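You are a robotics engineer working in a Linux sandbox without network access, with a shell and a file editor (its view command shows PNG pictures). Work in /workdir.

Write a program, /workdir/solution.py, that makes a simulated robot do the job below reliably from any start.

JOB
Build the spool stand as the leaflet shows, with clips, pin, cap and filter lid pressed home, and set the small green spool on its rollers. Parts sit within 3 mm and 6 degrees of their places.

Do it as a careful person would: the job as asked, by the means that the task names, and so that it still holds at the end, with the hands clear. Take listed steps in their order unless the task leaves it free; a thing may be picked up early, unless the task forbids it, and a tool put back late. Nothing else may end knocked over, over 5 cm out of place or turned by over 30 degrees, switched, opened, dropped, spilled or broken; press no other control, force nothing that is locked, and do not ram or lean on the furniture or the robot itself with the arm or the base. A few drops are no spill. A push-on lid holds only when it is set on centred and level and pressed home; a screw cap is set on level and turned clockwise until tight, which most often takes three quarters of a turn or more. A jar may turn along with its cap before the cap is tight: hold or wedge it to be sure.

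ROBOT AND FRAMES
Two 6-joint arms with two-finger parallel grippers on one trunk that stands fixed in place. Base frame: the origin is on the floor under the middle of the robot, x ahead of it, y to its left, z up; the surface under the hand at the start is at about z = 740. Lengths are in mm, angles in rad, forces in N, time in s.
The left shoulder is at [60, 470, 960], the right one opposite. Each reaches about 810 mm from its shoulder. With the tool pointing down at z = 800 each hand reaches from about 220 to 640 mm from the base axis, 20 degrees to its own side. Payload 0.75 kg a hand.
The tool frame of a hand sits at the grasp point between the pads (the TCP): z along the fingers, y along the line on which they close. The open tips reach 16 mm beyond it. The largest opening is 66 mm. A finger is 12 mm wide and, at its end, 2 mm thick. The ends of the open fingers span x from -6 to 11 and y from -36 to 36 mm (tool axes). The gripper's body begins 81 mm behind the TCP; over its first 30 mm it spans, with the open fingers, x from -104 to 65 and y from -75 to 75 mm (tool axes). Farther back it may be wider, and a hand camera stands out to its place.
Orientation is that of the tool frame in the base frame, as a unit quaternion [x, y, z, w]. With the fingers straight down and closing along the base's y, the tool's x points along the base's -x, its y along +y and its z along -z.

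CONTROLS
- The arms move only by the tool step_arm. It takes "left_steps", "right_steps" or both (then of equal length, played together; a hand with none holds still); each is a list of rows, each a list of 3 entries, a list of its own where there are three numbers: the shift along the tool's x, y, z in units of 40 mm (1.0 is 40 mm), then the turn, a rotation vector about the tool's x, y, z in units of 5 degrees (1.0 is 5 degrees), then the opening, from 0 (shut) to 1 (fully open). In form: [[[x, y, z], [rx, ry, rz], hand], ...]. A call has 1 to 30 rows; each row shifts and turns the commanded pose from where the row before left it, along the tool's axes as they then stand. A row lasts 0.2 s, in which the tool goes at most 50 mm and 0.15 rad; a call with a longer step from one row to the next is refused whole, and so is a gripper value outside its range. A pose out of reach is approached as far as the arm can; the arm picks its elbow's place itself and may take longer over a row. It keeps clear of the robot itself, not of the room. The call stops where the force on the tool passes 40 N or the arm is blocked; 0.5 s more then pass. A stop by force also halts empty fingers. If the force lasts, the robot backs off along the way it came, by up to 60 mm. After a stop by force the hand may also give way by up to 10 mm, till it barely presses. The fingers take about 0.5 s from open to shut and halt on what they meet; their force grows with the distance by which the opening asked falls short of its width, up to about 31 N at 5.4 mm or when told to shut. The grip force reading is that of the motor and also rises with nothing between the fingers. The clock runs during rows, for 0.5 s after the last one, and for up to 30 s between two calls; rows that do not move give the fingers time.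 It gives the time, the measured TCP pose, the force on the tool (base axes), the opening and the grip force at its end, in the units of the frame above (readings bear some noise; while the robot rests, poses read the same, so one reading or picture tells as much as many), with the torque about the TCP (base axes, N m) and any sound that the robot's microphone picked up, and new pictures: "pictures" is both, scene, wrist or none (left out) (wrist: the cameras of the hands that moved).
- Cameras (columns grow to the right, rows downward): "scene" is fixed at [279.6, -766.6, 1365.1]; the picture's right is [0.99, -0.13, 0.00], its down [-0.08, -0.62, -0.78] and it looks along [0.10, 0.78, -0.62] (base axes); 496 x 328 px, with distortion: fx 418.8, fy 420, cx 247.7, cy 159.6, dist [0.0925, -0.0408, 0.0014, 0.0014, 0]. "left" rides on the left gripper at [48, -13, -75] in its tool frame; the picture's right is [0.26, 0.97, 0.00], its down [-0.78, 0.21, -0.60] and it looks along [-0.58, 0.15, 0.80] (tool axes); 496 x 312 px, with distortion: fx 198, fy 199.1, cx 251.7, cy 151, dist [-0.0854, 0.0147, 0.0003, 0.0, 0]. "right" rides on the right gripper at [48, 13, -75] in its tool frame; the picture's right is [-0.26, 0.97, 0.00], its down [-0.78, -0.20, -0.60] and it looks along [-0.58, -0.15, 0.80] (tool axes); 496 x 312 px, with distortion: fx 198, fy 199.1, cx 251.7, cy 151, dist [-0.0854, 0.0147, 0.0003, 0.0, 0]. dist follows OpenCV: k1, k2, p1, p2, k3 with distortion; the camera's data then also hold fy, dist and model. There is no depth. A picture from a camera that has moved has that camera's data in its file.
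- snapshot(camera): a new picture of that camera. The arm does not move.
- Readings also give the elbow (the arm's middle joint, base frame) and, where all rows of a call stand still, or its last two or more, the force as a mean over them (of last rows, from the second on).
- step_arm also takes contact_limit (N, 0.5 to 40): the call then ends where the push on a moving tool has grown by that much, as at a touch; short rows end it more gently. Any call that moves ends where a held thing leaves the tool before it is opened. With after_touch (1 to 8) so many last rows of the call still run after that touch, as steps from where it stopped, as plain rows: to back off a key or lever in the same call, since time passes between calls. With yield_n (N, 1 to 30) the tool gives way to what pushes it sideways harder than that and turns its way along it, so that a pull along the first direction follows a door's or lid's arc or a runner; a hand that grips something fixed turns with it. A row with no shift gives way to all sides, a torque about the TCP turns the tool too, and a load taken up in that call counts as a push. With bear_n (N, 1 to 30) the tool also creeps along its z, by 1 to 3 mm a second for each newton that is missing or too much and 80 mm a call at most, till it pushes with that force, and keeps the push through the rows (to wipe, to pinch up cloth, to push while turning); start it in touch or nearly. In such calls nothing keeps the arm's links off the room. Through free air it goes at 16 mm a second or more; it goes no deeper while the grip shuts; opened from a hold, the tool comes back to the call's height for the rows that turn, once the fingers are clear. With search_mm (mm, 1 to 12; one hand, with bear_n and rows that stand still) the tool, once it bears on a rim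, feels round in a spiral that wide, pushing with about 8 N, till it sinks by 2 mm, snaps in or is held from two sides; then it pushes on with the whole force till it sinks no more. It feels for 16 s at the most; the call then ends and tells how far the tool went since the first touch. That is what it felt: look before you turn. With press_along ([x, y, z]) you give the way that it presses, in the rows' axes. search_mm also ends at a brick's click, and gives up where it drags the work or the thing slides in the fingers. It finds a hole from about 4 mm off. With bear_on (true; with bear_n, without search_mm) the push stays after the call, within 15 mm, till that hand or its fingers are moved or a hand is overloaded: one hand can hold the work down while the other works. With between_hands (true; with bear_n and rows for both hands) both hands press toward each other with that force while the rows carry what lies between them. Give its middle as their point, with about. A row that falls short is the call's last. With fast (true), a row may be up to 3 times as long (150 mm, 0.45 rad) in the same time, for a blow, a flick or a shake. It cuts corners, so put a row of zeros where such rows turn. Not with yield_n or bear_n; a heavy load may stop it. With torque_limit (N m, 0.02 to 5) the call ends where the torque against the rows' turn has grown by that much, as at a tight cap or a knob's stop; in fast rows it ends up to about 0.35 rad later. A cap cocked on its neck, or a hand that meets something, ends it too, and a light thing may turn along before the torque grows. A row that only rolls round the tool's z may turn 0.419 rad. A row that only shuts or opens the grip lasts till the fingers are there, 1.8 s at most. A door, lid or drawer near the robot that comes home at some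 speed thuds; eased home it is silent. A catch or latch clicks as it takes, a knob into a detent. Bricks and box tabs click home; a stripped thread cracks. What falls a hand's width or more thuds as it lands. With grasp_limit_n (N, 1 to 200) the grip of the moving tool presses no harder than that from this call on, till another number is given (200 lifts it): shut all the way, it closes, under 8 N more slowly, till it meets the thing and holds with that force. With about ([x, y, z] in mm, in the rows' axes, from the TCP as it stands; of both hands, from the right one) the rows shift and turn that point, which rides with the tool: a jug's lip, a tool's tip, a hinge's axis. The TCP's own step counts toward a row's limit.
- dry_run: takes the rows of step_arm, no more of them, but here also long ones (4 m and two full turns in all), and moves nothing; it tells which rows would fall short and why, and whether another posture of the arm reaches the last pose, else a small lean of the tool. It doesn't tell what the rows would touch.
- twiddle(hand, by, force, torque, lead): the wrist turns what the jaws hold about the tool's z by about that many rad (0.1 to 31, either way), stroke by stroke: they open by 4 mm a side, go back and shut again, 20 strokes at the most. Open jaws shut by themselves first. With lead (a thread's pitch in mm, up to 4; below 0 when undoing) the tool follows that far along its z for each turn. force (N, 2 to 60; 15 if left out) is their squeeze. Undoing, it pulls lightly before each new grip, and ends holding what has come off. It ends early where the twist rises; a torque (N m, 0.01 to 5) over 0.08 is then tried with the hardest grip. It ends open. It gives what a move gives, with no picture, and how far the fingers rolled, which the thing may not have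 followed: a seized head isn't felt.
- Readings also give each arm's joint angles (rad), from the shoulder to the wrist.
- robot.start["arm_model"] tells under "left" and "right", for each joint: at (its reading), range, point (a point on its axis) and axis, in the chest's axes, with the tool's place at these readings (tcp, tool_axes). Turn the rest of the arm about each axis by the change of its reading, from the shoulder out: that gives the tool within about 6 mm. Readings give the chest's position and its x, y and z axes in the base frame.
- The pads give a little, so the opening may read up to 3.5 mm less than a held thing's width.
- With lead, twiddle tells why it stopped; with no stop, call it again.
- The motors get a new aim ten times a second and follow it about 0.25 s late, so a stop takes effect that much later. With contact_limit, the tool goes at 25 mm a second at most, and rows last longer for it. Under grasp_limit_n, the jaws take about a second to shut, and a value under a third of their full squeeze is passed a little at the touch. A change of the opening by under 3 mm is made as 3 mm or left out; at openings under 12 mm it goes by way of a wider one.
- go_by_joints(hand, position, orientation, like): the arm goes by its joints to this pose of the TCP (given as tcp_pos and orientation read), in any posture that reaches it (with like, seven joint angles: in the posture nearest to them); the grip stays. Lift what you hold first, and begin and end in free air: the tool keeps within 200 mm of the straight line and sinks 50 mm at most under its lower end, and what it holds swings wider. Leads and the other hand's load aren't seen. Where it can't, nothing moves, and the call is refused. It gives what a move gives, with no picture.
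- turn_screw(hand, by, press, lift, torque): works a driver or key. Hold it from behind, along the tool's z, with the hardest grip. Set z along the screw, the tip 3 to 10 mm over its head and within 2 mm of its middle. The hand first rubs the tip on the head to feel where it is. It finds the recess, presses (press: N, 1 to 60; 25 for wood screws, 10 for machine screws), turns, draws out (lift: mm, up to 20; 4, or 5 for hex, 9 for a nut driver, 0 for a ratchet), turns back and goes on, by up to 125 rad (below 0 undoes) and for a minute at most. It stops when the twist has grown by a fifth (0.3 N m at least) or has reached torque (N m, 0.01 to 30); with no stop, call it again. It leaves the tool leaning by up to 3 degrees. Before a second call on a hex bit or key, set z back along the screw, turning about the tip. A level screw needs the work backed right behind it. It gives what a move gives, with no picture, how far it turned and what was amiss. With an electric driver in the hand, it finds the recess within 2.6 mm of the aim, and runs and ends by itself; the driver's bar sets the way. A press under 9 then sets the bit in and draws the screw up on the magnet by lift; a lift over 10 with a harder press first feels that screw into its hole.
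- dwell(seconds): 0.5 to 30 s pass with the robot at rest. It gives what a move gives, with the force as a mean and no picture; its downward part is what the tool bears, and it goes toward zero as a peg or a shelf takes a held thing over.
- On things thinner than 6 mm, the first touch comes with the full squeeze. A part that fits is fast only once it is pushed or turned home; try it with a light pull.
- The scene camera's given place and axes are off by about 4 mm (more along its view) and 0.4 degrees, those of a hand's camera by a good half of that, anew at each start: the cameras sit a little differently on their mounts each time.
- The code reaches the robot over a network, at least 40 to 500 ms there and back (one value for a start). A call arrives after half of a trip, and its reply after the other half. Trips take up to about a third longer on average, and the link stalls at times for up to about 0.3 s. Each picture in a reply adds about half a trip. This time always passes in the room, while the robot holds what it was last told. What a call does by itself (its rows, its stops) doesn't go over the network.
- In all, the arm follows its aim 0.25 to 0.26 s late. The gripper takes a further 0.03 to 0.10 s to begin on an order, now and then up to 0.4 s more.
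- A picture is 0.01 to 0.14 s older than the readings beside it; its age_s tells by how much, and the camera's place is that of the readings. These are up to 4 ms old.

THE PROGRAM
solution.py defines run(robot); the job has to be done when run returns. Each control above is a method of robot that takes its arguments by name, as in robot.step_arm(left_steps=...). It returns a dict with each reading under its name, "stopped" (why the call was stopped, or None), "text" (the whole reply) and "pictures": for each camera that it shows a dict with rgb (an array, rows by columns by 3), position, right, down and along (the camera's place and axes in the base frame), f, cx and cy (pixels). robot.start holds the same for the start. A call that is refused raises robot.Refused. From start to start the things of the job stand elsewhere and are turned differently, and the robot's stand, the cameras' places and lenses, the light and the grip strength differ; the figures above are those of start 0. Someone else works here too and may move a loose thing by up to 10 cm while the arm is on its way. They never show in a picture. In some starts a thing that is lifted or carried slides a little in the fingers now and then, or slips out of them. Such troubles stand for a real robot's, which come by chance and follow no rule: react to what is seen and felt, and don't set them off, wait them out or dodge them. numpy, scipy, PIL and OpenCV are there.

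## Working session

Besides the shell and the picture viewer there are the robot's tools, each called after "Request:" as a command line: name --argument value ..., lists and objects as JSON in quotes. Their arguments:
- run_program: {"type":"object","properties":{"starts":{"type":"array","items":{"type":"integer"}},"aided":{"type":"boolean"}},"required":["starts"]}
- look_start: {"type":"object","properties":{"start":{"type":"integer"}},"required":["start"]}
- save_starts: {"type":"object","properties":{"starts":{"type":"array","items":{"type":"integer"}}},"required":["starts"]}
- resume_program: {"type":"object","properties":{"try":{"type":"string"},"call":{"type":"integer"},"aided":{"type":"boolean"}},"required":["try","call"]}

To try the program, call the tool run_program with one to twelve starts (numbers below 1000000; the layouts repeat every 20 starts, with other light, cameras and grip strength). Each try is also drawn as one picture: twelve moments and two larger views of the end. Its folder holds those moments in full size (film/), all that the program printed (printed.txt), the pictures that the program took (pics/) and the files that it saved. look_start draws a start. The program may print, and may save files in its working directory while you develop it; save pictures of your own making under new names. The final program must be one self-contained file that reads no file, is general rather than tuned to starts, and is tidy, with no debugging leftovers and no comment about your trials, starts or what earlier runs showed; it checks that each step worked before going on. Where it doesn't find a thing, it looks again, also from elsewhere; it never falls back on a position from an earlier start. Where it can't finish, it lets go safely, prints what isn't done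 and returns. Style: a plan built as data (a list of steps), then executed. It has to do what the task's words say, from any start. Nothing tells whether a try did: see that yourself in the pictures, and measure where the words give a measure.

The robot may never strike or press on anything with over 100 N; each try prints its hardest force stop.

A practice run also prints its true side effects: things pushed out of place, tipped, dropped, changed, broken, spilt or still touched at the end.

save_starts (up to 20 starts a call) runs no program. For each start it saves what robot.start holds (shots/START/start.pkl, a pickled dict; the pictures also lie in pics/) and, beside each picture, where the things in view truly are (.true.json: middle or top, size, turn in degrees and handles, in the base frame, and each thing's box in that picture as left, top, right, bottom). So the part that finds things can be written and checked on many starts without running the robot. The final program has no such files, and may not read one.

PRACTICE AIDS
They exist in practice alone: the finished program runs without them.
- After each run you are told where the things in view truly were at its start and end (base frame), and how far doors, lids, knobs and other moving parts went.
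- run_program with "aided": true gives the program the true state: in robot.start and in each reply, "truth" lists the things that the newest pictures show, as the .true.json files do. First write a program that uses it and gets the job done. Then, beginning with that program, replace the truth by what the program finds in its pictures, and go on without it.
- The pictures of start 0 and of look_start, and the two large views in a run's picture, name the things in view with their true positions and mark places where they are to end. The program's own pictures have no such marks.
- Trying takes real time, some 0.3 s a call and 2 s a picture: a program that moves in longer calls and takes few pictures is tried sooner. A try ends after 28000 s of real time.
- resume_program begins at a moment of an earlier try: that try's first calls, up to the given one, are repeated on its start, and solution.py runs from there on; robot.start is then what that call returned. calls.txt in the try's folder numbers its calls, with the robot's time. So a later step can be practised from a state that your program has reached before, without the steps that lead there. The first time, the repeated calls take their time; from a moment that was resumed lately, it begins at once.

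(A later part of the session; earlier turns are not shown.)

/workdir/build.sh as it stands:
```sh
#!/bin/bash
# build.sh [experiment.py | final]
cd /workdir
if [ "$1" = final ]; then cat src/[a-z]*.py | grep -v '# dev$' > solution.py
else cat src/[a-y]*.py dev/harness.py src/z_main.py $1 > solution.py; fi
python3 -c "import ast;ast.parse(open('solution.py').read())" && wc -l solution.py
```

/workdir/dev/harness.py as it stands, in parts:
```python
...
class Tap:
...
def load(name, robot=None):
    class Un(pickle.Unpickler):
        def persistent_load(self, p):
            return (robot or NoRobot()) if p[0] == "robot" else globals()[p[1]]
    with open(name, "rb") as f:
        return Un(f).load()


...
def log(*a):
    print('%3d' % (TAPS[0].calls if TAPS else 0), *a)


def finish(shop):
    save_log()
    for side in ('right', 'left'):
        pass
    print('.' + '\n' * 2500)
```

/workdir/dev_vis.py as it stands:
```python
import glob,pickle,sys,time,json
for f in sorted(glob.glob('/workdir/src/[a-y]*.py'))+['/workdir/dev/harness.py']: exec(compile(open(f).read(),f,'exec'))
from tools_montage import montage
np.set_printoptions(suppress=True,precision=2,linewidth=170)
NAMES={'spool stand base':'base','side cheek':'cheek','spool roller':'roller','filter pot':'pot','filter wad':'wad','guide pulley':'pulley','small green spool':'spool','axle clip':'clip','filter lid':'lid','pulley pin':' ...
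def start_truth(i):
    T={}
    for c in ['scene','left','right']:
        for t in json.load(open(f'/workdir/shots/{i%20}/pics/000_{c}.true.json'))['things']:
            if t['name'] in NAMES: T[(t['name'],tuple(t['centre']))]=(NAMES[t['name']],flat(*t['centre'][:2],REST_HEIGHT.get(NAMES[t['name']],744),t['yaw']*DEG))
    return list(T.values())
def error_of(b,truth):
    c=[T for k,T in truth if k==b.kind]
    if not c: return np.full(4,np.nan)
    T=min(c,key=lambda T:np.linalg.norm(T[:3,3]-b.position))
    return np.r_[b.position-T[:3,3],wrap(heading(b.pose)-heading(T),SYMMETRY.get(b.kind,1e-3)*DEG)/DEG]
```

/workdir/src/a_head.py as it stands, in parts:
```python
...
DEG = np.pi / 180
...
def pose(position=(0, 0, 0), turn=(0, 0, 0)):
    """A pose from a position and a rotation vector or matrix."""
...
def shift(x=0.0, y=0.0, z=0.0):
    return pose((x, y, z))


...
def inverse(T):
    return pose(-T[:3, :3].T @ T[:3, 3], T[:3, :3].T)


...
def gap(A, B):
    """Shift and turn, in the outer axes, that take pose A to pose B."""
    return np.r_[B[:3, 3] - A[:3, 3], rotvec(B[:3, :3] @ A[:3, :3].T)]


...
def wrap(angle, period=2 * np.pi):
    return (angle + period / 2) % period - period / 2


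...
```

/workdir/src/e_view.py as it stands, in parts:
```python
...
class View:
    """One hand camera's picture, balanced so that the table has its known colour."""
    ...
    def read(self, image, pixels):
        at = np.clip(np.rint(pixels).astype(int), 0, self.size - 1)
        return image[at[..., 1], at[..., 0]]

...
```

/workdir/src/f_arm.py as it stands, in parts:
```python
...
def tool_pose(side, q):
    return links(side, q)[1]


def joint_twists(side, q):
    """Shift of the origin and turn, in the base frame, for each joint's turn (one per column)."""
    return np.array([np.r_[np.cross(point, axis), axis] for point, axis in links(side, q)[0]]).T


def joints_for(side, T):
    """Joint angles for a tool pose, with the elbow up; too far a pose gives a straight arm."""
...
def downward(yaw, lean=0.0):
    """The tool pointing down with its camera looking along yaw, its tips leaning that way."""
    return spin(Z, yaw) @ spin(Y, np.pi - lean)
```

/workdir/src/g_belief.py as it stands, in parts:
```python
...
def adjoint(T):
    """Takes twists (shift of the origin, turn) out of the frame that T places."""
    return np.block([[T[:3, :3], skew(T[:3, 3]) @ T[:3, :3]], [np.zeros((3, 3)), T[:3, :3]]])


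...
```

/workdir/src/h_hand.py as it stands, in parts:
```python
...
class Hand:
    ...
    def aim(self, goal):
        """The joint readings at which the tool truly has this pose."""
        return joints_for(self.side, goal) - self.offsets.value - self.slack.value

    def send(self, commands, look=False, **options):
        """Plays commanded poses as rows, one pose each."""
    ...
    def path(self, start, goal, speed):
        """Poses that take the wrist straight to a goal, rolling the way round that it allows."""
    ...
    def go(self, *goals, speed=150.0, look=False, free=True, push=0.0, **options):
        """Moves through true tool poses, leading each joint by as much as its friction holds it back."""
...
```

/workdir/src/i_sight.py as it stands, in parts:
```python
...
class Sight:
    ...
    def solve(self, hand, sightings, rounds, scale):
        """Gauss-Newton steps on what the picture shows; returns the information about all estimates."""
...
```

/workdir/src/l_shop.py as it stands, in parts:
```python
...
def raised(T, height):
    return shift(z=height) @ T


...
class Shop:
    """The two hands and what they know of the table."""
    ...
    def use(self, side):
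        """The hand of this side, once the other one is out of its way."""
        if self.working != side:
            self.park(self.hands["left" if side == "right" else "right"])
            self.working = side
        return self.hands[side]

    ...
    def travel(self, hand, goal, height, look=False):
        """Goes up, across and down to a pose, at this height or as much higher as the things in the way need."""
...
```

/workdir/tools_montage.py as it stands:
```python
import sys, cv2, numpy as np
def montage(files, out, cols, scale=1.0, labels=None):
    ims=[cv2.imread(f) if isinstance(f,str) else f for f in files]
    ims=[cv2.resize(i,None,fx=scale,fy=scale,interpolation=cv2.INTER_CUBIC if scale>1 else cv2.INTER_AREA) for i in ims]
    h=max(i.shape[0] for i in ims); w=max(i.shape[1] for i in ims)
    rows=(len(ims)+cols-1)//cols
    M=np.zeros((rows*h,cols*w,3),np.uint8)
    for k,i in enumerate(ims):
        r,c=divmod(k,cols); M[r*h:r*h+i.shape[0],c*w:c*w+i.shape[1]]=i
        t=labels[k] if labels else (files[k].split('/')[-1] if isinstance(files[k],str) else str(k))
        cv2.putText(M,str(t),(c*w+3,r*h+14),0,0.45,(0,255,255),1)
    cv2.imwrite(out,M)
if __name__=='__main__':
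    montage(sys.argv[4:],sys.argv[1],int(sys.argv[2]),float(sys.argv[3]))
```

```bash
cd /workdir && cat > tmp/lag2.py <<'E'
exec(open('/workdir/dev_vis.py').read())
np.set_printoptions(precision=1)
for d in sorted(glob.glob('runs/022_*')):
    if not os.path.exists(d+'/log.pkl'): continue
    L=pickle.load(open(d+'/log.pkl','rb'))
    free={int(l.split()[0]) for l in open(d+'/printed.txt') if len(l.split())>2 and l.split()[1] in('aim','see','hover','around')}
    S=[[[],[]] for j in range(6)];prev={}
    rows=[]
    for e in L:
        q=joints_for(e['side'],e['reading']);c=joints_for(e['side'],e['command']);p=prev.get(e['side'])
        cur=dict(q=q,lag=(c-q)*1e3,dq=None if p is None else (q-p['q'])*1e3,free=e['call'] in free and e['ok'])
        if p and p['dq'] is not None and cur['free'] and p['free'] and np.abs(cur['dq']).max()<250:
            for j in range(6):
                if abs(cur['dq'][j])>1.5 and abs(p['dq'][j])>1.5:
                    same=np.sign(cur['dq'][j])==np.sign(p['dq'][j])
                    S[j][int(same)].append((cur['lag'][j]-p['lag'][j])*np.sign(cur['dq'][j]))
        prev[e['side']]=cur
    print(d,*['j%d same %.1f±%.1f(%d) rev %.1f±%.1f'%(j,np.median(S[j][1]),np.std(S[j][1]),len(S[j][1]),np.median(S[j][0]),np.std(S[j][0])) for j in range(3)],sep=' | ')
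d='runs/022_start23';L=pickle.load(open(d+'/log.pkl','rb'));p=None
for e in L:
    q=joints_for(e['side'],e['reading']);c=joints_for(e['side'],e['command'])
    if 38<=e['call']<=42 or 56<=e['call']<=61: print(e['call'],'dq',(q-p)*1e3,'dc',(c-pc)*1e3,'lag',(c-q)*1e3)
    p,pc=q,c
E
python3 tmp/lag2.py
```

```text
runs/022_start20 | j0 same -0.0±2.8(14) rev 7.2±3.4 | j1 same -3.0±13.1(16) rev 13.9±11.3 | j2 same -2.7±8.2(21) rev 13.0±12.5
runs/022_start21 | j0 same -1.6±3.1(6) rev nan±nan | j1 same -0.4±2.6(6) rev 3.1±4.2 | j2 same -0.8±6.1(4) rev 15.3±2.5
runs/022_start23 | j0 same -1.4±4.4(5) rev 9.8±4.1 | j1 same 0.8±8.6(7) rev 13.9±12.1 | j2 same -11.2±11.7(9) rev 7.5±8.9
runs/022_start26 | j0 same 0.6±4.2(16) rev 7.4±4.0 | j1 same -0.9±8.3(22) rev 16.9±8.7 | j2 same 4.1±18.2(17) rev 11.9±8.3
38 dq [ -821.8   885.9 -1632.6    -9.    756.8 -1880.4] dc [ -831.6   895.5 -1648.7    -9.5   767.7 -1898.8] lag [ -4.9  -3.2 -27.1  -3.5   2.2  -7.2]
39 dq [-15.5  43.1  -1.9   1.2 -37.8 -25. ] dc [-15.8  42.1  17.3  -0.2 -45.3 -22.8] lag [-5.2 -4.2 -8.  -4.9 -5.3 -5. ]
40 dq [ 0.7 -1.  -3.1 -2.3  3.4  1.9] dc [ 10.  -19.9   8.1  -0.9  -6.7  13.9] lag [  4.  -23.1   3.2  -3.5 -15.4   7. ]
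41 dq [  4.5   0.5  18.3  -1.6 -22.8   5.3] dc [ 4.  -3.5  7.  -0.  -6.5  2.6] lag [  3.5 -27.1  -8.1  -1.9   0.9   4.2]
42 dq [  0.3   9.3   8.3   1.2 -19.1  -3.3] dc [ -4.3  31.6   9.5   1.7 -20.  -13.1] lag [-1.1 -4.8 -6.9 -1.4  0.  -5.6]
56 dq [ -0.6 -24.8 -36.5   0.1  58.4  -6.8] dc [ -4.8 -78.7 -73.   -1.2  73.7  -0.7] lag [  0.  -43.   -3.7  -0.5  -5.5  -2. ]
57 dq [ -0.8   1.7  33.4   3.9 -25.6   1.7] dc [  7.3  37.7  27.3   0.4 -21.3  13.7] lag [ 8.1 -6.9 -9.9 -4.1 -1.1 10. ]
58 dq [  5.5  17.7 -43.   -9.3  21.9   5.9] dc [  2.6  16.7 -54.4  -5.1  25.4   3.5] lag [  5.2  -7.9 -21.4   0.1   2.4   7.7]
59 dq [-2.7 -2.1 10.6  0.3 -0.1 -0.1] dc [-11.5 -16.1  25.    1.8  -1.2  -9.9] lag [ -3.7 -22.   -6.9   1.6   1.3  -2.1]
60 dq [  1.1   2.9 -13.    2.4  -1.3   0.2] dc [ 11.1  16.6 -21.6   2.1   0.4   0.5] lag [  6.3  -8.2 -15.5   1.2   2.9  -1.8]
61 dq [ -3.5  -0.4  35.9   2.9 -30.   -2.6] dc [ -4.5  11.5  35.1   0.8 -27.8   1.8] lag [  5.3   3.7 -16.3  -0.8   5.2   2.6]
numpy/_core/fromnumeric.py:3860: RuntimeWarning: Mean of empty slice.
  return _methods._mean(a, axis=axis, dtype=dtype,
numpy/_core/_methods.py:144: RuntimeWarning: invalid value encountered in scalar divide
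  ret = ret.dtype.type(ret / rcount)
numpy/_core/_methods.py:222: RuntimeWarning: Degrees of freedom <= 0 for slice
  ret = _var(a, axis=axis, dtype=dtype, out=out, ddof=ddof,
numpy/_core/_methods.py:180: RuntimeWarning: invalid value encountered in divide
  arrmean = um.true_divide(arrmean, div, out=arrmean,
numpy/_core/_methods.py:214: RuntimeWarning: invalid value encountered in scalar divide
  ret = ret.dtype.type(ret / rcount)
```

```bash
cd /workdir && cat > dev/e10.py <<'E'


def creep(self, goal, rows=3, share=0.7, tol=0.6e-3):
    error = self.aim(goal) - self.joints
    now = joints_for(self.side, self.command)
    edge = self.joints + self.drag[:, 0] + share * np.sign(error) * self.drag[:, 1]
    lead = np.where(error * (now - edge) > 0, now, edge)
    new = np.where(np.abs(error) > tol, lead + error, now)
    self.send([tool_pose(self.side, now + (new - now) * (k + 1) / rows) for k in range(rows)] + [tool_pose(self.side, new)])


def run(robot):
    robot = Tap(robot)
    shop = Shop(robot)
    hand = shop.use('left')
    rng = np.random.default_rng(1)
    for trial in range(12):
        home = shift(400 + 30 * rng.normal(), 30 + 20 * rng.normal(), 830) @ downward(rng.uniform(-2, 0.5), rng.choice([0, 0, 0.2]))
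        shop.travel(hand, raised(home, 30), 860)
        hand.go(raised(home, 6), speed=60)
        rows = (1, 3, 6)[trial % 3]
        out = [gap(raised(home, 6), hand.pose)]
        for z in (6, 5, 4, 3, 2, 1, 0, -4):
            creep(hand, raised(home, z), rows)
            out.append(gap(raised(home, z), hand.pose))
        log(rows, ' '.join('%.1f/%.1f' % (np.hypot(*g[:2]), g[2]) for g in out))
    finish(shop)
E
./build.sh dev/e10.py
```

```text
1923 solution.py
```

Request:
run_program --starts '[27,23]' --aided true

```text
start 27: the program ran to its end; ended at 253 s after 125 calls; force stops 0; side effects: none; picture: runs/024_start27/film.png
truly, at the start (base frame, mm): spool stand base middle [428.0, -7.0, 750.0], turned 112.0 degrees; side cheek middle [311.0, 330.0, 770.0], turned -78.0 degrees; spool roller middle [349.0, 247.0, 758.0], turned -78.0 degrees; side cheek middle [369.0, 342.0, 770.0], turned -78.0 degrees; spool roller middle [361.0, 193.0, 758.0], turned -78.0 degrees; filter pot middle [410.0, -217.0, 761.0], turned -83.0 degrees; filter wad middle [419.0, -287.0, 759.0], turned -83.0 degrees; guide pulley middle [494.0, -277.0, 751.0], turned -83.0 degrees; small green spool middle [464.0, 308.0, 814.0], turned -78.0 degrees; axle clip middle [335.0, -222.0, 756.0], turned -83.0 degrees; axle clip middle [342.0, -277.0, 756.0], turned -83.0 degrees; axle clip middle [350.0, -331.0, 756.0], turned -83.0 degrees; axle clip middle [357.0, -386.0, 756.0], turned -83.0 degrees; filter lid middle [429.0, -361.0, 752.0], turned -83.0 degrees; pulley pin middle [485.0, -208.0, 764.0], turned -83.0 degrees; pin cap middle [504.0, -351.0, 751.0], turned -83.0 degrees
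truly, at the end (base frame, mm): spool stand base middle [503.0, 9.0, 750.0], turned 102.0 degrees; side cheek middle [311.0, 330.0, 770.0], turned -78.0 degrees; spool roller middle [349.0, 247.0, 758.0], turned -78.0 degrees; side cheek middle [369.0, 342.0, 770.0], turned -78.0 degrees; spool roller middle [361.0, 193.0, 758.0], turned -78.0 degrees; filter pot middle [410.0, -217.0, 761.0], turned -83.0 degrees; filter wad middle [419.0, -287.0, 759.0], turned -83.0 degrees; guide pulley middle [494.0, -277.0, 751.0], turned -83.0 degrees; small green spool middle [464.0, 308.0, 814.0], turned -78.0 degrees; axle clip middle [335.0, -222.0, 756.0], turned -83.0 degrees; axle clip middle [342.0, -277.0, 756.0], turned -83.0 degrees; axle clip middle [350.0, -331.0, 756.0], turned -83.0 degrees; axle clip middle [357.0, -386.0, 756.0], turned -83.0 degrees; filter lid middle [429.0, -361.0, 752.0], turned -83.0 degrees; pulley pin middle [485.0, -208.0, 764.0], turned -83.0 degrees; pin cap middle [504.0, -351.0, 751.0], turned -83.0 degrees

start 23: the program ran to its end; ended at 220 s after 125 calls; force stops 0; side effects: none; picture: runs/024_start23/film.png
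truly, at the start (base frame, mm): spool stand base middle [486.0, 37.0, 750.0], turned 67.0 degrees; side cheek middle [345.0, 430.0, 770.0], turned -87.0 degrees; spool roller middle [369.0, 342.0, 758.0], turned -87.0 degrees; side cheek middle [405.0, 433.0, 770.0], turned -87.0 degrees; spool roller middle [372.0, 287.0, 758.0], turned -87.0 degrees; filter pot middle [432.0, -186.0, 761.0], turned -80.0 degrees; filter wad middle [443.0, -255.0, 759.0], turned -80.0 degrees; guide pulley middle [517.0, -242.0, 751.0], turned -80.0 degrees; small green spool middle [493.0, 383.0, 814.0], turned -87.0 degrees; axle clip middle [357.0, -193.0, 756.0], turned -80.0 degrees; axle clip middle [366.0, -247.0, 756.0], turned -80.0 degrees; axle clip middle [375.0, -302.0, 756.0], turned -80.0 degrees; axle clip middle [384.0, -356.0, 756.0], turned -80.0 degrees; filter lid middle [456.0, -329.0, 752.0], turned -80.0 degrees; pulley pin middle [506.0, -173.0, 764.0], turned -80.0 degrees; pin cap middle [530.0, -316.0, 751.0], turned -80.0 degrees
truly, at the end (base frame, mm): spool stand base middle [486.0, 37.0, 750.0], turned 67.0 degrees; side cheek middle [345.0, 430.0, 770.0], turned -87.0 degrees; spool roller middle [369.0, 342.0, 758.0], turned -87.0 degrees; side cheek middle [405.0, 433.0, 770.0], turned -87.0 degrees; spool roller middle [372.0, 287.0, 758.0], turned -87.0 degrees; filter pot middle [432.0, -186.0, 761.0], turned -80.0 degrees; filter wad middle [443.0, -255.0, 759.0], turned -80.0 degrees; guide pulley middle [517.0, -242.0, 751.0], turned -80.0 degrees; small green spool middle [493.0, 383.0, 814.0], turned -87.0 degrees; axle clip middle [357.0, -193.0, 756.0], turned -80.0 degrees; axle clip middle [366.0, -247.0, 756.0], turned -80.0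 degrees; axle clip middle [375.0, -302.0, 756.0], turned -80.0 degrees; axle clip middle [384.0, -356.0, 756.0], turned -80.0 degrees; filter lid middle [456.0, -329.0, 752.0], turned -80.0 degrees; pin cap middle [530.0, -316.0, 751.0], turned -80.0 degrees; spool stand fittings tray middle [450.0, -264.0, 748.0], turned -80.0 degrees
```

```bash
cd /workdir && grep -hv '^$' runs/024_start*/printed.txt; python3 - <<'E'
exec(open('/workdir/dev_vis.py').read())
np.set_printoptions(precision=1)
d='runs/024_start27';L=pickle.load(open(d+'/log.pkl','rb'));R={r[0]:r[3] for r in pickle.load(open(d+'/replies.pkl','rb'))[1:]}
for e in L:
    q=joints_for(e['side'],e['reading']);c=joints_for(e['side'],e['command']);J=np.delete(R[e['call']][e['side']+'_joint angles'],2)
    if 16<=e['call']<=35: print(e['call'],'dq',(q-p)*1e3,'dJ',((J-pJ)*1e3).round().astype(int),'dc',(c-pc)*1e3,'lag',(c-q)*1e3)
    p,pc,pJ=q,c,J
E
```

```text
 15 1 2.2/-1.9 2.0/-2.1 1.8/-1.1 1.2/-1.6 1.1/-0.5 1.3/2.8 2.3/-2.0 3.8/-4.0 3.2/1.0
 25 3 0.5/-0.1 1.6/-2.6 1.7/1.0 2.3/1.0 1.1/-1.9 3.1/-0.8 0.4/2.3 1.1/-2.2 0.4/-0.2
 35 6 1.7/2.1 2.1/-3.9 1.2/-2.7 2.1/0.5 1.8/2.6 2.6/-4.0 3.3/-1.9 2.8/-0.3 0.7/-0.8
 45 1 3.9/2.1 2.7/0.5 0.7/-2.5 1.3/2.0 1.2/0.4 1.5/-0.6 1.8/0.3 1.3/-1.4 0.5/0.8
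 55 3 0.5/0.5 0.5/-4.1 0.8/-2.9 1.2/1.7 1.4/-2.2 0.6/-1.0 1.8/-0.9 1.6/-0.9 0.6/-1.3
 65 6 1.0/1.3 0.7/-3.4 2.4/0.4 1.2/0.9 0.8/-0.4 3.3/0.7 2.7/0.1 1.2/1.5 1.0/-0.2
 75 1 1.0/-2.2 1.4/-0.8 1.2/1.3 1.2/2.1 1.7/0.0 1.6/-1.6 3.7/-3.2 0.4/-0.9 0.3/1.4
 85 3 3.0/-4.5 3.6/-3.9 0.7/0.6 1.1/1.0 0.7/1.0 1.8/-2.9 0.8/-1.3 1.2/0.0 0.3/1.0
 95 6 3.1/-1.8 1.5/-5.5 1.9/-4.4 1.2/1.0 2.0/-3.9 0.5/-5.1 0.5/1.6 2.7/2.4 1.6/-3.6
105 1 0.6/-2.0 0.3/-2.3 0.5/0.4 0.5/1.1 0.5/0.6 1.8/-0.9 2.0/0.1 1.0/1.2 2.4/0.7
115 3 0.3/-1.1 0.8/-1.0 2.2/0.1 3.5/-4.9 2.8/6.4 2.1/-1.8 5.4/-7.8 3.7/2.5 2.9/0.8
125 6 3.5/0.3 3.3/-10.0 2.7/4.3 3.3/-1.5 0.5/-3.1 2.2/3.9 1.3/-1.6 3.0/-2.8 2.8/3.5
.
 15 1 0.7/-1.7 0.3/-0.7 0.6/-1.1 1.9/-1.8 1.8/-0.8 1.7/1.1 0.5/1.2 0.3/-0.3 0.7/-1.2
 25 3 1.8/-0.8 0.6/-2.7 1.4/-1.6 3.3/-0.3 1.7/-0.1 1.0/1.2 2.5/0.2 3.5/0.4 2.5/-2.0
 35 6 1.3/4.4 1.2/-2.2 3.0/-2.7 1.3/0.6 1.6/2.4 0.8/-0.0 0.9/-1.5 0.8/0.3 1.4/0.7
 45 1 2.4/-2.6 3.3/-8.5 1.1/-0.8 2.9/3.4 1.6/-0.9 1.2/-0.2 0.8/-2.4 0.5/-1.5 0.7/-0.0
 55 3 2.9/3.8 2.3/-0.1 2.0/2.1 1.6/-1.9 1.3/-0.4 0.7/1.5 0.7/-1.2 0.4/-1.3 0.3/1.6
 65 6 0.9/-1.6 2.2/1.3 1.5/0.4 1.6/-4.5 1.8/0.3 4.4/1.4 0.3/0.1 0.9/1.2 1.0/-1.8
 75 1 0.4/4.7 1.0/-0.1 1.4/1.0 1.7/-1.4 1.5/1.2 0.7/1.1 0.2/-0.7 1.4/0.8 0.8/-0.7
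 85 3 1.8/-1.8 1.3/0.6 2.5/1.9 2.0/-1.7 0.9/1.9 3.4/2.3 1.0/0.3 1.3/-0.6 1.1/0.2
 95 6 0.3/-3.4 2.7/-7.0 3.9/3.8 0.6/2.2 1.1/0.1 1.3/-2.8 1.2/-1.1 0.4/-0.2 0.9/0.4
105 1 0.2/4.0 1.9/0.1 1.4/-0.2 1.3/-1.0 1.1/-0.4 0.6/-0.5 1.0/0.5 1.3/1.2 1.2/-0.8
115 3 1.5/-6.3 0.4/-2.0 1.7/2.4 1.1/2.6 1.3/0.4 0.9/0.2 2.1/-2.1 1.7/1.8 1.1/-4.3
125 6 1.3/0.8 1.6/-1.6 2.8/-3.9 3.6/-0.9 1.8/3.5 1.2/-3.7 2.8/-5.3 2.8/7.0 3.7/4.6
.
16 dq [  -85.5    36.1  -189.    338.    172.9 -1934.3] dJ [  86   36 -192 -337  176 1932] dc [  -85.6    32.6  -197.2   348.4   181.1 -1937.1] lag [ -5.8 -12.  -21.6   3.1   5.4  -3.7]
17 dq [ -9.7  25.8  34.2   9.7 -51.1 -16.1] dJ [ 10  26  35 -11 -54  18] dc [-13.2  35.4  34.3  12.2 -48.1 -18.7] lag [ -9.3  -2.3 -21.5   5.6   8.4  -6.3]
18 dq [ -2.1  10.8 -13.4   6.1   3.9  -1.8] dJ [  2  11 -14  -5   5   1] dc [  0.    3.5 -12.6   2.4   2.6  -0.9] lag [ -7.2  -9.6 -20.7   1.9   7.1  -5.5]
19 dq [-0.8  1.1 -3.  -1.7  7.6  0.7] dJ [0 0 0 2 5 0] dc [  6.6 -22.9   5.7  -3.5  -3.6   0. ] lag [  0.3 -33.6 -12.    0.1  -4.1  -6.1]
20 dq [ -0.4  -0.9   1.4  -2.8 -16.7  -7. ] dJ [  0   0   0   3 -15   6] dc [  3.1  -5.8   9.4  -1.6 -13.4  -0.7] lag [  3.8 -38.5  -4.    1.3  -0.8   0.1]
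21 dq [ 0.7 -6.8 15.4  4.3  0.7  0.5] dJ [ 0 -7 18 -5  0  0] dc [ 3.6 -3.6  9.   4.5  7.9  5.9] lag [  6.7 -35.3 -10.5   1.6   6.4   5.5]
22 dq [ 3.7  3.8 -8.   0.   0.8  4.1] dJ [ -4   5 -11   0   3  -6] dc [  2.9  32.3 -20.2  -2.7  -2.    4.9] lag [  5.9  -6.8 -22.7  -1.1   3.7   6.4]
23 dq [-5.1  7.1 -6.9 -1.6  1.1  1.6] dJ [ 6  5 -5  4  0  0] dc [-15.2   2.1   5.7  -2.5  -5.    0. ] lag [ -4.2 -11.9 -10.1  -2.   -2.4   4.7]
24 dq [-0.4 -0.7  4.1 -2.9 -8.  -4.4] dJ [ 0  0  2  1 -7  2] dc [  5.6 -18.3  11.2  -0.7  -8.4 -11.4] lag [  1.8 -29.5  -2.9   0.2  -2.8  -2.3]
25 dq [ -0.2   5.6  12.1   5.4 -15.5   1. ] dJ [  0   7  10  -3 -16   0] dc [ 4.7 24.4 10.8  7.2 -9.3  3.3] lag [  6.6 -10.7  -4.3   2.    3.5   0. ]
26 dq [ 100.9  -39.1  -46.1 -369.5  110.3 2229.5] dJ [ -100   -42   -42   367   109 -2227] dc [  99.8  -49.7  -52.  -376.4  106.3 2233.6] lag [  5.5 -21.2 -10.3  -4.9  -0.5   4.1]
27 dq [ 13.9  10.4  43.3 -13.3 -59.3  22.7] dJ [-14  13  42  13 -60 -23] dc [ 14.6  25.9  47.6 -13.  -61.9  18.2] lag [ 6.3 -5.7 -6.  -4.6 -3.1 -0.4]
28 dq [ 0.7 10.1  4.2 -4.2 -9.4 -0.1] dJ [-2  8  4  2 -8  0] dc [-5.6  8.2 -0.   1.8 -4.1 -7.7] lag [ -0.1  -7.6 -10.1   1.4   2.3  -8. ]
29 dq [ -1.2   2.   -0.2  11.4   5.2 -16.1] dJ [ 0  4  0 -7  5 14] dc [-3.4 -0.  -4.7  4.8  3.1 -5.7] lag [ -2.3  -9.6 -14.6  -5.1   0.2   2.4]
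30 dq [-1.3 -0.  -7.  -4.1 -2.4  3.1] dJ [ 2  0 -7  2 -2 -1] dc [ -2.2 -29.1  -2.4  -6.8  -6.5  10.9] lag [ -3.3 -38.6 -10.   -7.8  -3.9  10.2]
31 dq [-0.5  0.3 -2.8 -3.4 -0.  12.2] dJ [  2  -2   0   2  -3 -13] dc [-1.  -0.   8.8 -2.9 -4.2  8.3] lag [ -3.7 -38.9   1.6  -7.3  -8.1   6.3]
32 dq [  0.2  -0.8  14.   -5.6 -14.4   0.3] dJ [  0  -2  14   7 -14   2] dc [  0.   26.8   9.3   0.   -6.4 -11.5] lag [ -3.9 -11.4  -3.1  -1.7  -0.1  -5.5]
33 dq [-1.4  2.6  2.5  8.1  1.1 -5.7] dJ [ 0  6  0 -9  3  4] dc [ -0.7   3.3 -11.8   5.7   5.7  -3.2] lag [ -3.2 -10.6 -17.4  -4.2   4.5  -3.1]
34 dq [ 0.6  2.  -5.7 -6.5  2.9 -0.4] dJ [ 0  1 -6  7  4  0] dc [10.1  2.1 -5.4 -3.1  2.4  7.2] lag [  6.4 -10.5 -17.1  -0.7   4.1   4.6]
35 dq [  1.8   3.6   5.4   4.3 -13.6   4. ] dJ [ -2   6   4  -5 -14  -4] dc [  0.    5.6  14.2   3.1 -15.4   5.3] lag [ 4.6 -8.5 -8.3 -1.9  2.3  5.9]
```

```bash
cd /workdir && python3 - <<'E'
exec(open('/workdir/dev_vis.py').read())
np.set_printoptions(precision=2)
S=np.array([-1,1,1,-1,1,-1])
for d in ['runs/023_start27','runs/023_start22','runs/024_start27']:
    R=pickle.load(open(d+'/replies.pkl','rb'));s=R[0]
    for side in ('left','right'):
        rd=lambda r: pose(r[side+'_tcp_pos'],Rotation.from_quat(r[side+'_orientation']).as_matrix())
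        mount=inverse(rd(s))@View(s['pictures'][side]).reported
        D=[];P=[];O=[];JJ=[]
        for _,_,_,r in R[1:]:
            J=np.delete(r[side+'_joint angles'],2)*S;JJ.append(J)
            D.append(wrap(joints_for(side,rd(r))-J))
            P.append(tool_pose(side,J)[:3,3]-r[side+'_tcp_pos'])
            if side in (r.get('pictures') or {}):
                V=View(r['pictures'][side]).reported
                O.append(gap(np.eye(4),inverse(mount)@inverse(tool_pose(side,J))@V))
        print(d,side,'q-J',np.mean(D,0)*1e3,np.std(D,0)*1e3,'pos',np.mean(P,0),np.std(P,0))
        if O: print('    cam',np.std(O,0)*[1,1,1,1e3,1e3,1e3],np.mean(O,0)*[1,1,1,1e3,1e3,1e3])
print(np.array(JJ)[:3]/(2*np.pi/4096))
print(R[20][3]['text'][:600]);print({k:v for k,v in R[20][3].items() if k not in('text',)})
E
```

```text
runs/023_start27 left q-J [ 0.18 -0.32  0.93  0.61 -1.67 -0.55] [0.75 0.97 1.4  0.91 1.26 1.19] pos [-0.17 -0.13  0.14] [0.2  0.26 0.3 ]
    cam [0.58 0.3  0.2  0.41 0.68 1.11] [ 0.63  0.15  0.52 -0.76  1.22  0.04]
runs/023_start27 right q-J [1057.89   -0.52    0.35   -0.51   -0.45  614.22] [449.18   0.97   0.87 101.98   1.19 747.41] pos [  -0.01 -375.95   -0.06] [  0.28 236.74   0.3 ]
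    cam [ 328.14  257.01  127.61   57.23  552.69 1093.31] [  265.42  -323.56  -181.66   -59.79   603.73 -1170.59]
runs/023_start22 left q-J [-0.28  0.06 -0.36  0.32 -0.81 -0.59] [0.79 1.4  2.17 0.98 1.52 0.65] pos [-0.19  0.09 -0.03] [0.24 0.33 0.29]
    cam [0.6  0.37 0.22 0.77 0.74 0.7 ] [ 0.47 -0.37 -0.06 -1.59  1.31  1.  ]
runs/023_start22 right q-J [1135.61    0.2    -0.11    5.     -0.58  695.97] [469.73   0.69   1.19 110.21   1.44 818.92] pos [  -0.11 -408.83    0.03] [  0.21 242.38   0.29]
    cam [ 325.96  254.07  124.05   55.29  555.03 1091.12] [  264.05  -323.52  -176.66   -60.     597.31 -1174.71]
runs/024_start27 left q-J [-0.08 -0.32  0.77  0.11 -0.92 -0.84] [0.69 1.05 1.74 1.18 1.72 1.25] pos [0.01 0.02 0.04] [0.31 0.29 0.37]
runs/024_start27 right q-J [677.98  -0.14   0.32  -0.78  -0.78 676.06] [47.26  0.66  0.6   0.81  0.72 46.5 ] pos [  -0.06 -188.99    0.05] [ 0.09 21.89  0.14]
[[-341.59   24.12 1146.69   -1.3   888.54 -338.99]
 [-341.59   24.12 1146.69   -1.96  886.58 -338.99]
 [-220.99 -149.94 1311.62   -0.    882.02 -220.99]]
time_s: 35.1
left_tcp_pos: [426.8, 35.6, 833.7]
left_orientation: [-0.036, 0.994, 0.0, 0.101]
left_contact_force: [9.7, -14.5, -2.7]
left_torque: [0.08, 0.09, -0.06]
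left_opening: 66.0
left_finger_force: 0.2
left_joint angles: [0.927, 0.817, 0.0, 1.068, -0.182, 1.147, 1.065]
left_elbow: [215.8, 262.9, 1122.1]
right_tcp_pos: [326.8, -376.5, 1002.3]
right_orientation: [0.0, 1.0, 0.001, 0.003]
right_contact_force: [2.0, 1.5, 0.0]
right_torque: [-0.01, 0.01, -0.11]
right_opening: 66.0
right_finger_force: 0.0
right_joint angles: [0.337, -0.234, 0.0, 2.019, 0.0, 1.351, 0.337]
right_elbow: [48.9, -47
{'stopped': None, 'time_s': 35.1, 'left_tcp_pos': [426.8, 35.6, 833.7], 'left_orientation': [-0.036, 0.994, 0.0, 0.101], 'left_contact_force': [9.7, -14.5, -2.7], 'left_torque': [0.08, 0.09, -0.06], 'left_opening': 66.0, 'left_finger_force': 0.2, 'left_joint angles': [0.927, 0.817, 0.0, 1.068, -0.182, 1.147, 1.065], 'left_elbow': [215.8, 262.9, 1122.1], 'right_tcp_pos': [326.8, -376.5, 1002.3], 'right_orientation': [0.0, 1.0, 0.001, 0.003], 'right_contact_force': [2.0, 1.5, 0.0], 'right_torque': [-0.01, 0.01, -0.11], 'right_opening': 66.0, 'right_finger_force': 0.0, 'right_joint angles': [0.337, -0.234, 0.0, 2.019, 0.0, 1.351, 0.337], 'right_elbow': [48.9, -473.9, 1265.9], "left joints allow a turn about the tool's z of": [4.014, -1.92], 'chest position': [-0.1, -0.0, 960.0], 'chest axes': [[1.0, 0.0, 0.0], [0.0, 1.0, 0.0], [0.0, 0.0, 1.0]], 'truth': [{'name': 'spool stand base', 'centre': [503.0, 9.0, 750.0], 'size': [245.0, 100.0, 20.0], 'yaw': 102.0, 'tilt': 0, 'foot_top_z': [740.0, 760.0]}, {'name': 'side cheek', 'centre': [311.0, 330.0, 770.0], 'size': [99.0, 8.0, 52.0], 'yaw': -78.0, 'tilt': 0, 'foot_top_z': [744.0, 796.0]}, {'name': 'spool roller', 'centre': [349.0, 247.0, 758.0], 'size': [28.0, 28.0, 80.0], 'yaw': -78.0, 'tilt': 90, 'foot_top_z': [743.0, 773.0]}, {'name': 'side cheek', 'centre': [369.0, 342.0, 770.0], 'size': [99.0, 8.0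, 52.0], 'yaw': -78.0, 'tilt': 0, 'foot_top_z': [744.0, 796.0]}, {'name': 'spool roller', 'centre': [361.0, 193.0, 758.0], 'size': [28.0, 28.0, 80.0], 'yaw': -78.0, 'tilt': 90, 'foot_top_z': [743.0, 773.0]}, {'name': 'filter pot', 'centre': [410.0, -217.0, 761.0], 'size': [30.0, 30.0, 34.0], 'yaw': -83.0, 'tilt': 0, 'foot_top_z': [744.0, 778.0]}, {'name': 'filter wad', 'centre': [419.0, -287.0, 759.0], 'size': [22.0, 22.0, 30.0], 'yaw': -83.0, 'tilt': 0, 'foot_top_z': [744.0, 774.0]}, {'name': 'guide pulley', 'centre': [494.0, -277.0, 751.0], 'size': [32.0, 32.0, 14.0], 'yaw': -83.0, 'tilt': 0, 'foot_top_z': [744.0, 758.0]}, {'name': 'small green spool', 'centre': [464.0, 308.0, 814.0], 'size': [140.0, 45.0, 140.0], 'yaw': -78.0, 'tilt': 1, 'foot_top_z': [742.0, 886.0]}, {'name': 'axle clip', 'centre': [335.0, -222.0, 756.0], 'size': [18.0, 14.0, 24.0], 'yaw': -83.0, 'tilt': 0, 'foot_top_z': [744.0, 768.0]}, {'name': 'axle clip', 'centre': [342.0, -277.0, 756.0], 'size': [18.0, 14.0, 24.0], 'yaw': -83.0, 'tilt': 0, 'foot_top_z': [744.0, 768.0]}, {'name': 'axle clip', 'centre': [350.0, -331.0, 756.0], 'size': [18.0, 14.0, 24.0], 'yaw': -83.0, 'tilt': 0, 'foot_top_z': [744.0, 768.0]}, {'name': 'axle clip', 'centre': [357.0, -386.0, 756.0], 'size': [18.0, 14.0, 24.0], 'yaw': -83.0, 'tilt': 0, 'foot_top_z': [744.0, 768.0]}, {'name': 'filter lid', 'centre': [429.0, -361.0, 752.0], 'size': [36.0, 36.0, 16.0], 'yaw': -83.0, 'tilt': 0, 'foot_top_z': [744.0, 760.0]}, {'name': 'pulley pin', 'centre': [485.0, -208.0, 764.0], 'size': [8.0, 8.0, 40.0], 'yaw': -83.0, 'tilt': 0, 'foot_top_z': [744.0, 784.0]}, {'name': 'pin cap', 'centre': [504.0, -351.0, 751.0], 'size': [16.0, 16.0, 15.0], 'yaw': -83.0, 'tilt': 0, 'foot_top_z': [744.0, 759.0]}], 'pictures': {}}
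```

```bash
cd /workdir && cat > dev/e10.py <<'E'
EDGE = np.array([0, 12.5, 0, 2.5, 3.5, 4]) * 1e-3


def trim(self, goal, sink, rows=2, share=1.0):
    T = self.pose
    J = adjoint(shift(*-T[:3, 3])) @ joint_twists(self.side, self.joints + self.offsets.value)
    g = gap(T, goal)
    use = [1, 3, 4, 5] if sink else [3, 4, 5]
    rowsel = [0, 1, 2, 5] if sink else [0, 1, 5]
    error = np.zeros(6)
    error[use] = np.linalg.solve(J[np.ix_(rowsel, use)], g[rowsel])
    now = joints_for(self.side, self.command)
    fr = EDGE.copy(); fr[1] = self.drag[1, 1]
    edge = self.joints + self.drag[:, 0] + share * np.sign(error) * fr
    lead = np.where(error * (now - edge) > 0, now, edge)
    new = np.where(np.abs(error) > 1.5e-3, lead + error, now)
    new[[0, 2]] = (self.joints + self.drag[:, 0])[[0, 2]]
    self.send([tool_pose(self.side, now + (new - now) * (k + 1) / rows) for k in range(rows)] + [tool_pose(self.side, new)])


def run(robot):
    robot = Tap(robot)
    shop = Shop(robot)
    hand = shop.use('left')
    rng = np.random.default_rng(1)
    for trial in range(14):
        home = shift(400 + 30 * rng.normal(), 30 + 20 * rng.normal(), 830) @ downward(rng.uniform(-2, 0.5), rng.choice([0, 0, 0.2]))
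        shop.travel(hand, raised(home, 30), 860)
        hand.go(raised(home, 8), speed=60)
        out = [gap(raised(home, 8), hand.pose)]
        for z, sink in ((8, 0), (8, 0), (8, 0), (3, 1), (3, 0), (-4, 1)):
            trim(hand, raised(home, z), sink, share=(1, 0.5)[trial % 2])
            out.append(gap(raised(home, z), hand.pose))
        log(trial % 2, ' '.join('%.1f/%.1f' % (np.hypot(*g[:2]), g[2]) for g in out), 'tilt %.1f' % (np.hypot(*out[-1][3:5]) / DEG))
    log(hand.drag.T * 1e3)
    finish(shop)
E
./build.sh dev/e10.py
```

```text
1932 solution.py
```

Request:
run_program --starts '[27]' --aided true

```text
start 27: the program ran to its end; ended at 217 s after 117 calls; force stops 0; side effects: none; picture: runs/025_start27/film.png
truly, at the start (base frame, mm): spool stand base middle [428.0, -7.0, 750.0], turned 112.0 degrees; side cheek middle [311.0, 330.0, 770.0], turned -78.0 degrees; spool roller middle [349.0, 247.0, 758.0], turned -78.0 degrees; side cheek middle [369.0, 342.0, 770.0], turned -78.0 degrees; spool roller middle [361.0, 193.0, 758.0], turned -78.0 degrees; filter pot middle [410.0, -217.0, 761.0], turned -83.0 degrees; filter wad middle [419.0, -287.0, 759.0], turned -83.0 degrees; guide pulley middle [494.0, -277.0, 751.0], turned -83.0 degrees; small green spool middle [464.0, 308.0, 814.0], turned -78.0 degrees; axle clip middle [335.0, -222.0, 756.0], turned -83.0 degrees; axle clip middle [342.0, -277.0, 756.0], turned -83.0 degrees; axle clip middle [350.0, -331.0, 756.0], turned -83.0 degrees; axle clip middle [357.0, -386.0, 756.0], turned -83.0 degrees; filter lid middle [429.0, -361.0, 752.0], turned -83.0 degrees; pulley pin middle [485.0, -208.0, 764.0], turned -83.0 degrees; pin cap middle [504.0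, -351.0, 751.0], turned -83.0 degrees
truly, at the end (base frame, mm): spool stand base middle [428.0, -7.0, 750.0], turned 112.0 degrees; side cheek middle [311.0, 330.0, 770.0], turned -78.0 degrees; spool roller middle [349.0, 247.0, 758.0], turned -78.0 degrees; side cheek middle [369.0, 342.0, 770.0], turned -78.0 degrees; spool roller middle [361.0, 193.0, 758.0], turned -78.0 degrees; filter pot middle [410.0, -217.0, 761.0], turned -83.0 degrees; filter wad middle [419.0, -287.0, 759.0], turned -83.0 degrees; guide pulley middle [494.0, -277.0, 751.0], turned -83.0 degrees; small green spool middle [464.0, 308.0, 814.0], turned -78.0 degrees; axle clip middle [335.0, -222.0, 756.0], turned -83.0 degrees; axle clip middle [342.0, -277.0, 756.0], turned -83.0 degrees; axle clip middle [350.0, -331.0, 756.0], turned -83.0 degrees; axle clip middle [357.0, -386.0, 756.0], turned -83.0 degrees; filter lid middle [429.0, -361.0, 752.0], turned -83.0 degrees; pulley pin middle [485.0, -208.0, 764.0], turned -83.0 degrees; pin cap middle [504.0, -351.0, 751.0], turned -83.0 degrees
```

```bash
cd /workdir && grep -hv '^$' runs/025_start*/printed.txt; python3 - <<'E'
exec(open('/workdir/dev_vis.py').read())
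np.set_printoptions(precision=1)
d='runs/025_start27';L=pickle.load(open(d+'/log.pkl','rb'));R={r[0]:r[3] for r in pickle.load(open(d+'/replies.pkl','rb'))[1:]}
S=np.array([-1,1,1,-1,1,-1])
for e in L:
    c=joints_for(e['side'],e['command']);J=np.delete(R[e['call']][e['side']+'_joint angles'],2)*S
    if 23<=e['call']<=37: print(e['call'],'dJ',((J-pJ)*1e3).round().astype(int),'dc',((c-pc)*1e3).round().astype(int),'lag',((c-J)*1e3).round().astype(int))
    pc,pJ=c,J
E
```

```text
 13 0 1.5/-2.0 0.2/-4.9 1.0/-4.9 1.0/-5.0 2.0/-0.6 0.1/-0.5 0.8/-2.0 tilt 0.4
 21 1 1.4/-0.7 1.4/-1.6 1.8/-1.0 0.9/-1.1 0.9/1.7 0.6/0.9 1.1/1.9 tilt 0.8
 29 0 2.1/7.1 0.8/6.5 0.5/5.8 1.5/5.4 2.3/3.6 0.7/0.5 1.9/-0.2 tilt 0.1
 37 1 1.6/-3.1 0.5/-2.8 3.1/-0.3 1.0/-0.7 0.7/4.1 0.9/3.4 1.0/-1.6 tilt 1.4
 45 0 2.3/3.8 1.7/0.5 0.6/1.4 1.0/1.4 0.6/0.9 1.2/-0.1 0.9/-1.3 tilt 0.7
 53 1 1.8/-3.5 1.7/-6.2 2.0/-6.4 0.9/-6.3 2.1/-0.8 1.0/0.9 3.9/5.7 tilt 1.2
 61 0 0.8/-1.1 0.2/-2.9 0.1/-2.9 0.0/-3.0 0.8/-1.3 0.8/-1.1 0.9/-0.9 tilt 1.0
 69 1 0.8/-1.8 0.6/-2.8 0.6/-2.9 1.0/-3.5 1.0/1.4 1.1/-0.0 2.0/0.0 tilt 1.0
 77 0 1.3/-0.3 1.3/-1.5 0.4/-2.6 1.9/-4.4 1.0/0.2 2.2/-2.8 0.2/-1.3 tilt 0.1
 85 1 1.7/1.4 0.2/0.2 0.6/-0.9 0.2/-2.6 0.8/-0.5 0.4/-2.5 1.8/2.6 tilt 1.2
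 93 0 0.8/-2.7 1.4/-4.1 0.7/-4.3 0.4/-6.9 1.8/-1.5 1.1/-1.3 0.1/-1.4 tilt 0.1
101 1 2.0/2.2 1.2/-1.1 1.2/-2.3 1.4/-0.4 2.8/1.5 1.1/4.9 3.1/1.7 tilt 0.6
109 0 2.4/2.3 1.2/1.6 0.7/1.6 0.7/1.5 1.0/1.2 2.0/-0.7 1.8/3.0 tilt 0.4
117 1 1.7/-2.8 1.4/-3.5 0.4/-3.5 0.6/-3.7 1.0/1.2 0.5/0.7 0.4/0.8 tilt 1.0
117 [[  3.9 -24.3 -12.9   0.8   2.7  -4.1]
 [  1.3  15.    9.3   0.9   2.3   3.2]]
.
23 dJ [  7   9  18  -2 -38  17] dc [  9  32  31  -6 -50  17] lag [  4 -13  10  -6 -10   9]
24 dJ [  0   0   1 -11   9   2] dc [ -2   0 -13  -8  17   0] lag [  2 -13  -5  -3  -2   7]
25 dJ [ 0  2  0  0 -2  2] dc [ 1  0 -2  4 -6 -7] lag [  3 -15  -7   2  -6  -2]
26 dJ [ 0  2 -3  9  0 -7] dc [ 0  0  1  2 -2 -4] lag [  2 -17  -2  -5  -8   2]
27 dJ [  0  10   3 -10 -23   7] dc [  1  20   2  -9 -14  16] lag [ 3 -6 -3 -4  1 10]
28 dJ [0 4 4 5 5 0] dc [ -1   0  -1   7  11 -10] lag [  3 -10  -8  -2   7   0]
29 dJ [  0  14   0   0 -17   0] dc [  0  14   4  -5 -24   0] lag [  2 -10  -4  -7   0   0]
30 dJ [ -140    -6  -110   366    78 -2157] dc [ -146   -14  -116   373    76 -2160] lag [ -4 -19 -10   0  -2  -3]
31 dJ [ -8  37  21   4 -50 -18] dc [ -8  34  42   6 -56 -19] lag [ -4 -22  12   2  -8  -4]
32 dJ [ 0  2 -5  9 12 -2] dc [  0   0 -16   8  11  -3] lag [ -4 -24   1   1  -9  -5]
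33 dJ [-2  0 -7  0 -9 -1] dc [-1  0 -3  0 -2 -2] lag [ -3 -24   5   1  -2  -6]
34 dJ [ 0  0  0  0 11  1] dc [ 0  0 -6  0 16  9] lag [ -3 -24  -1   1   2   2]
35 dJ [ 0  0  0 -2  2  0] dc [-1  8 -4  0  0  0] lag [ -4 -16  -5   3   0   2]
36 dJ [ 0  0  1  5  5 -1] dc [0 0 2 2 3 0] lag [ -3 -16  -4   0  -2   3]
37 dJ [  0  22   0   0 -12  -4] dc [ -1  18   4   0 -20  -9] lag [ -4 -19  -1   0 -10  -3]
```

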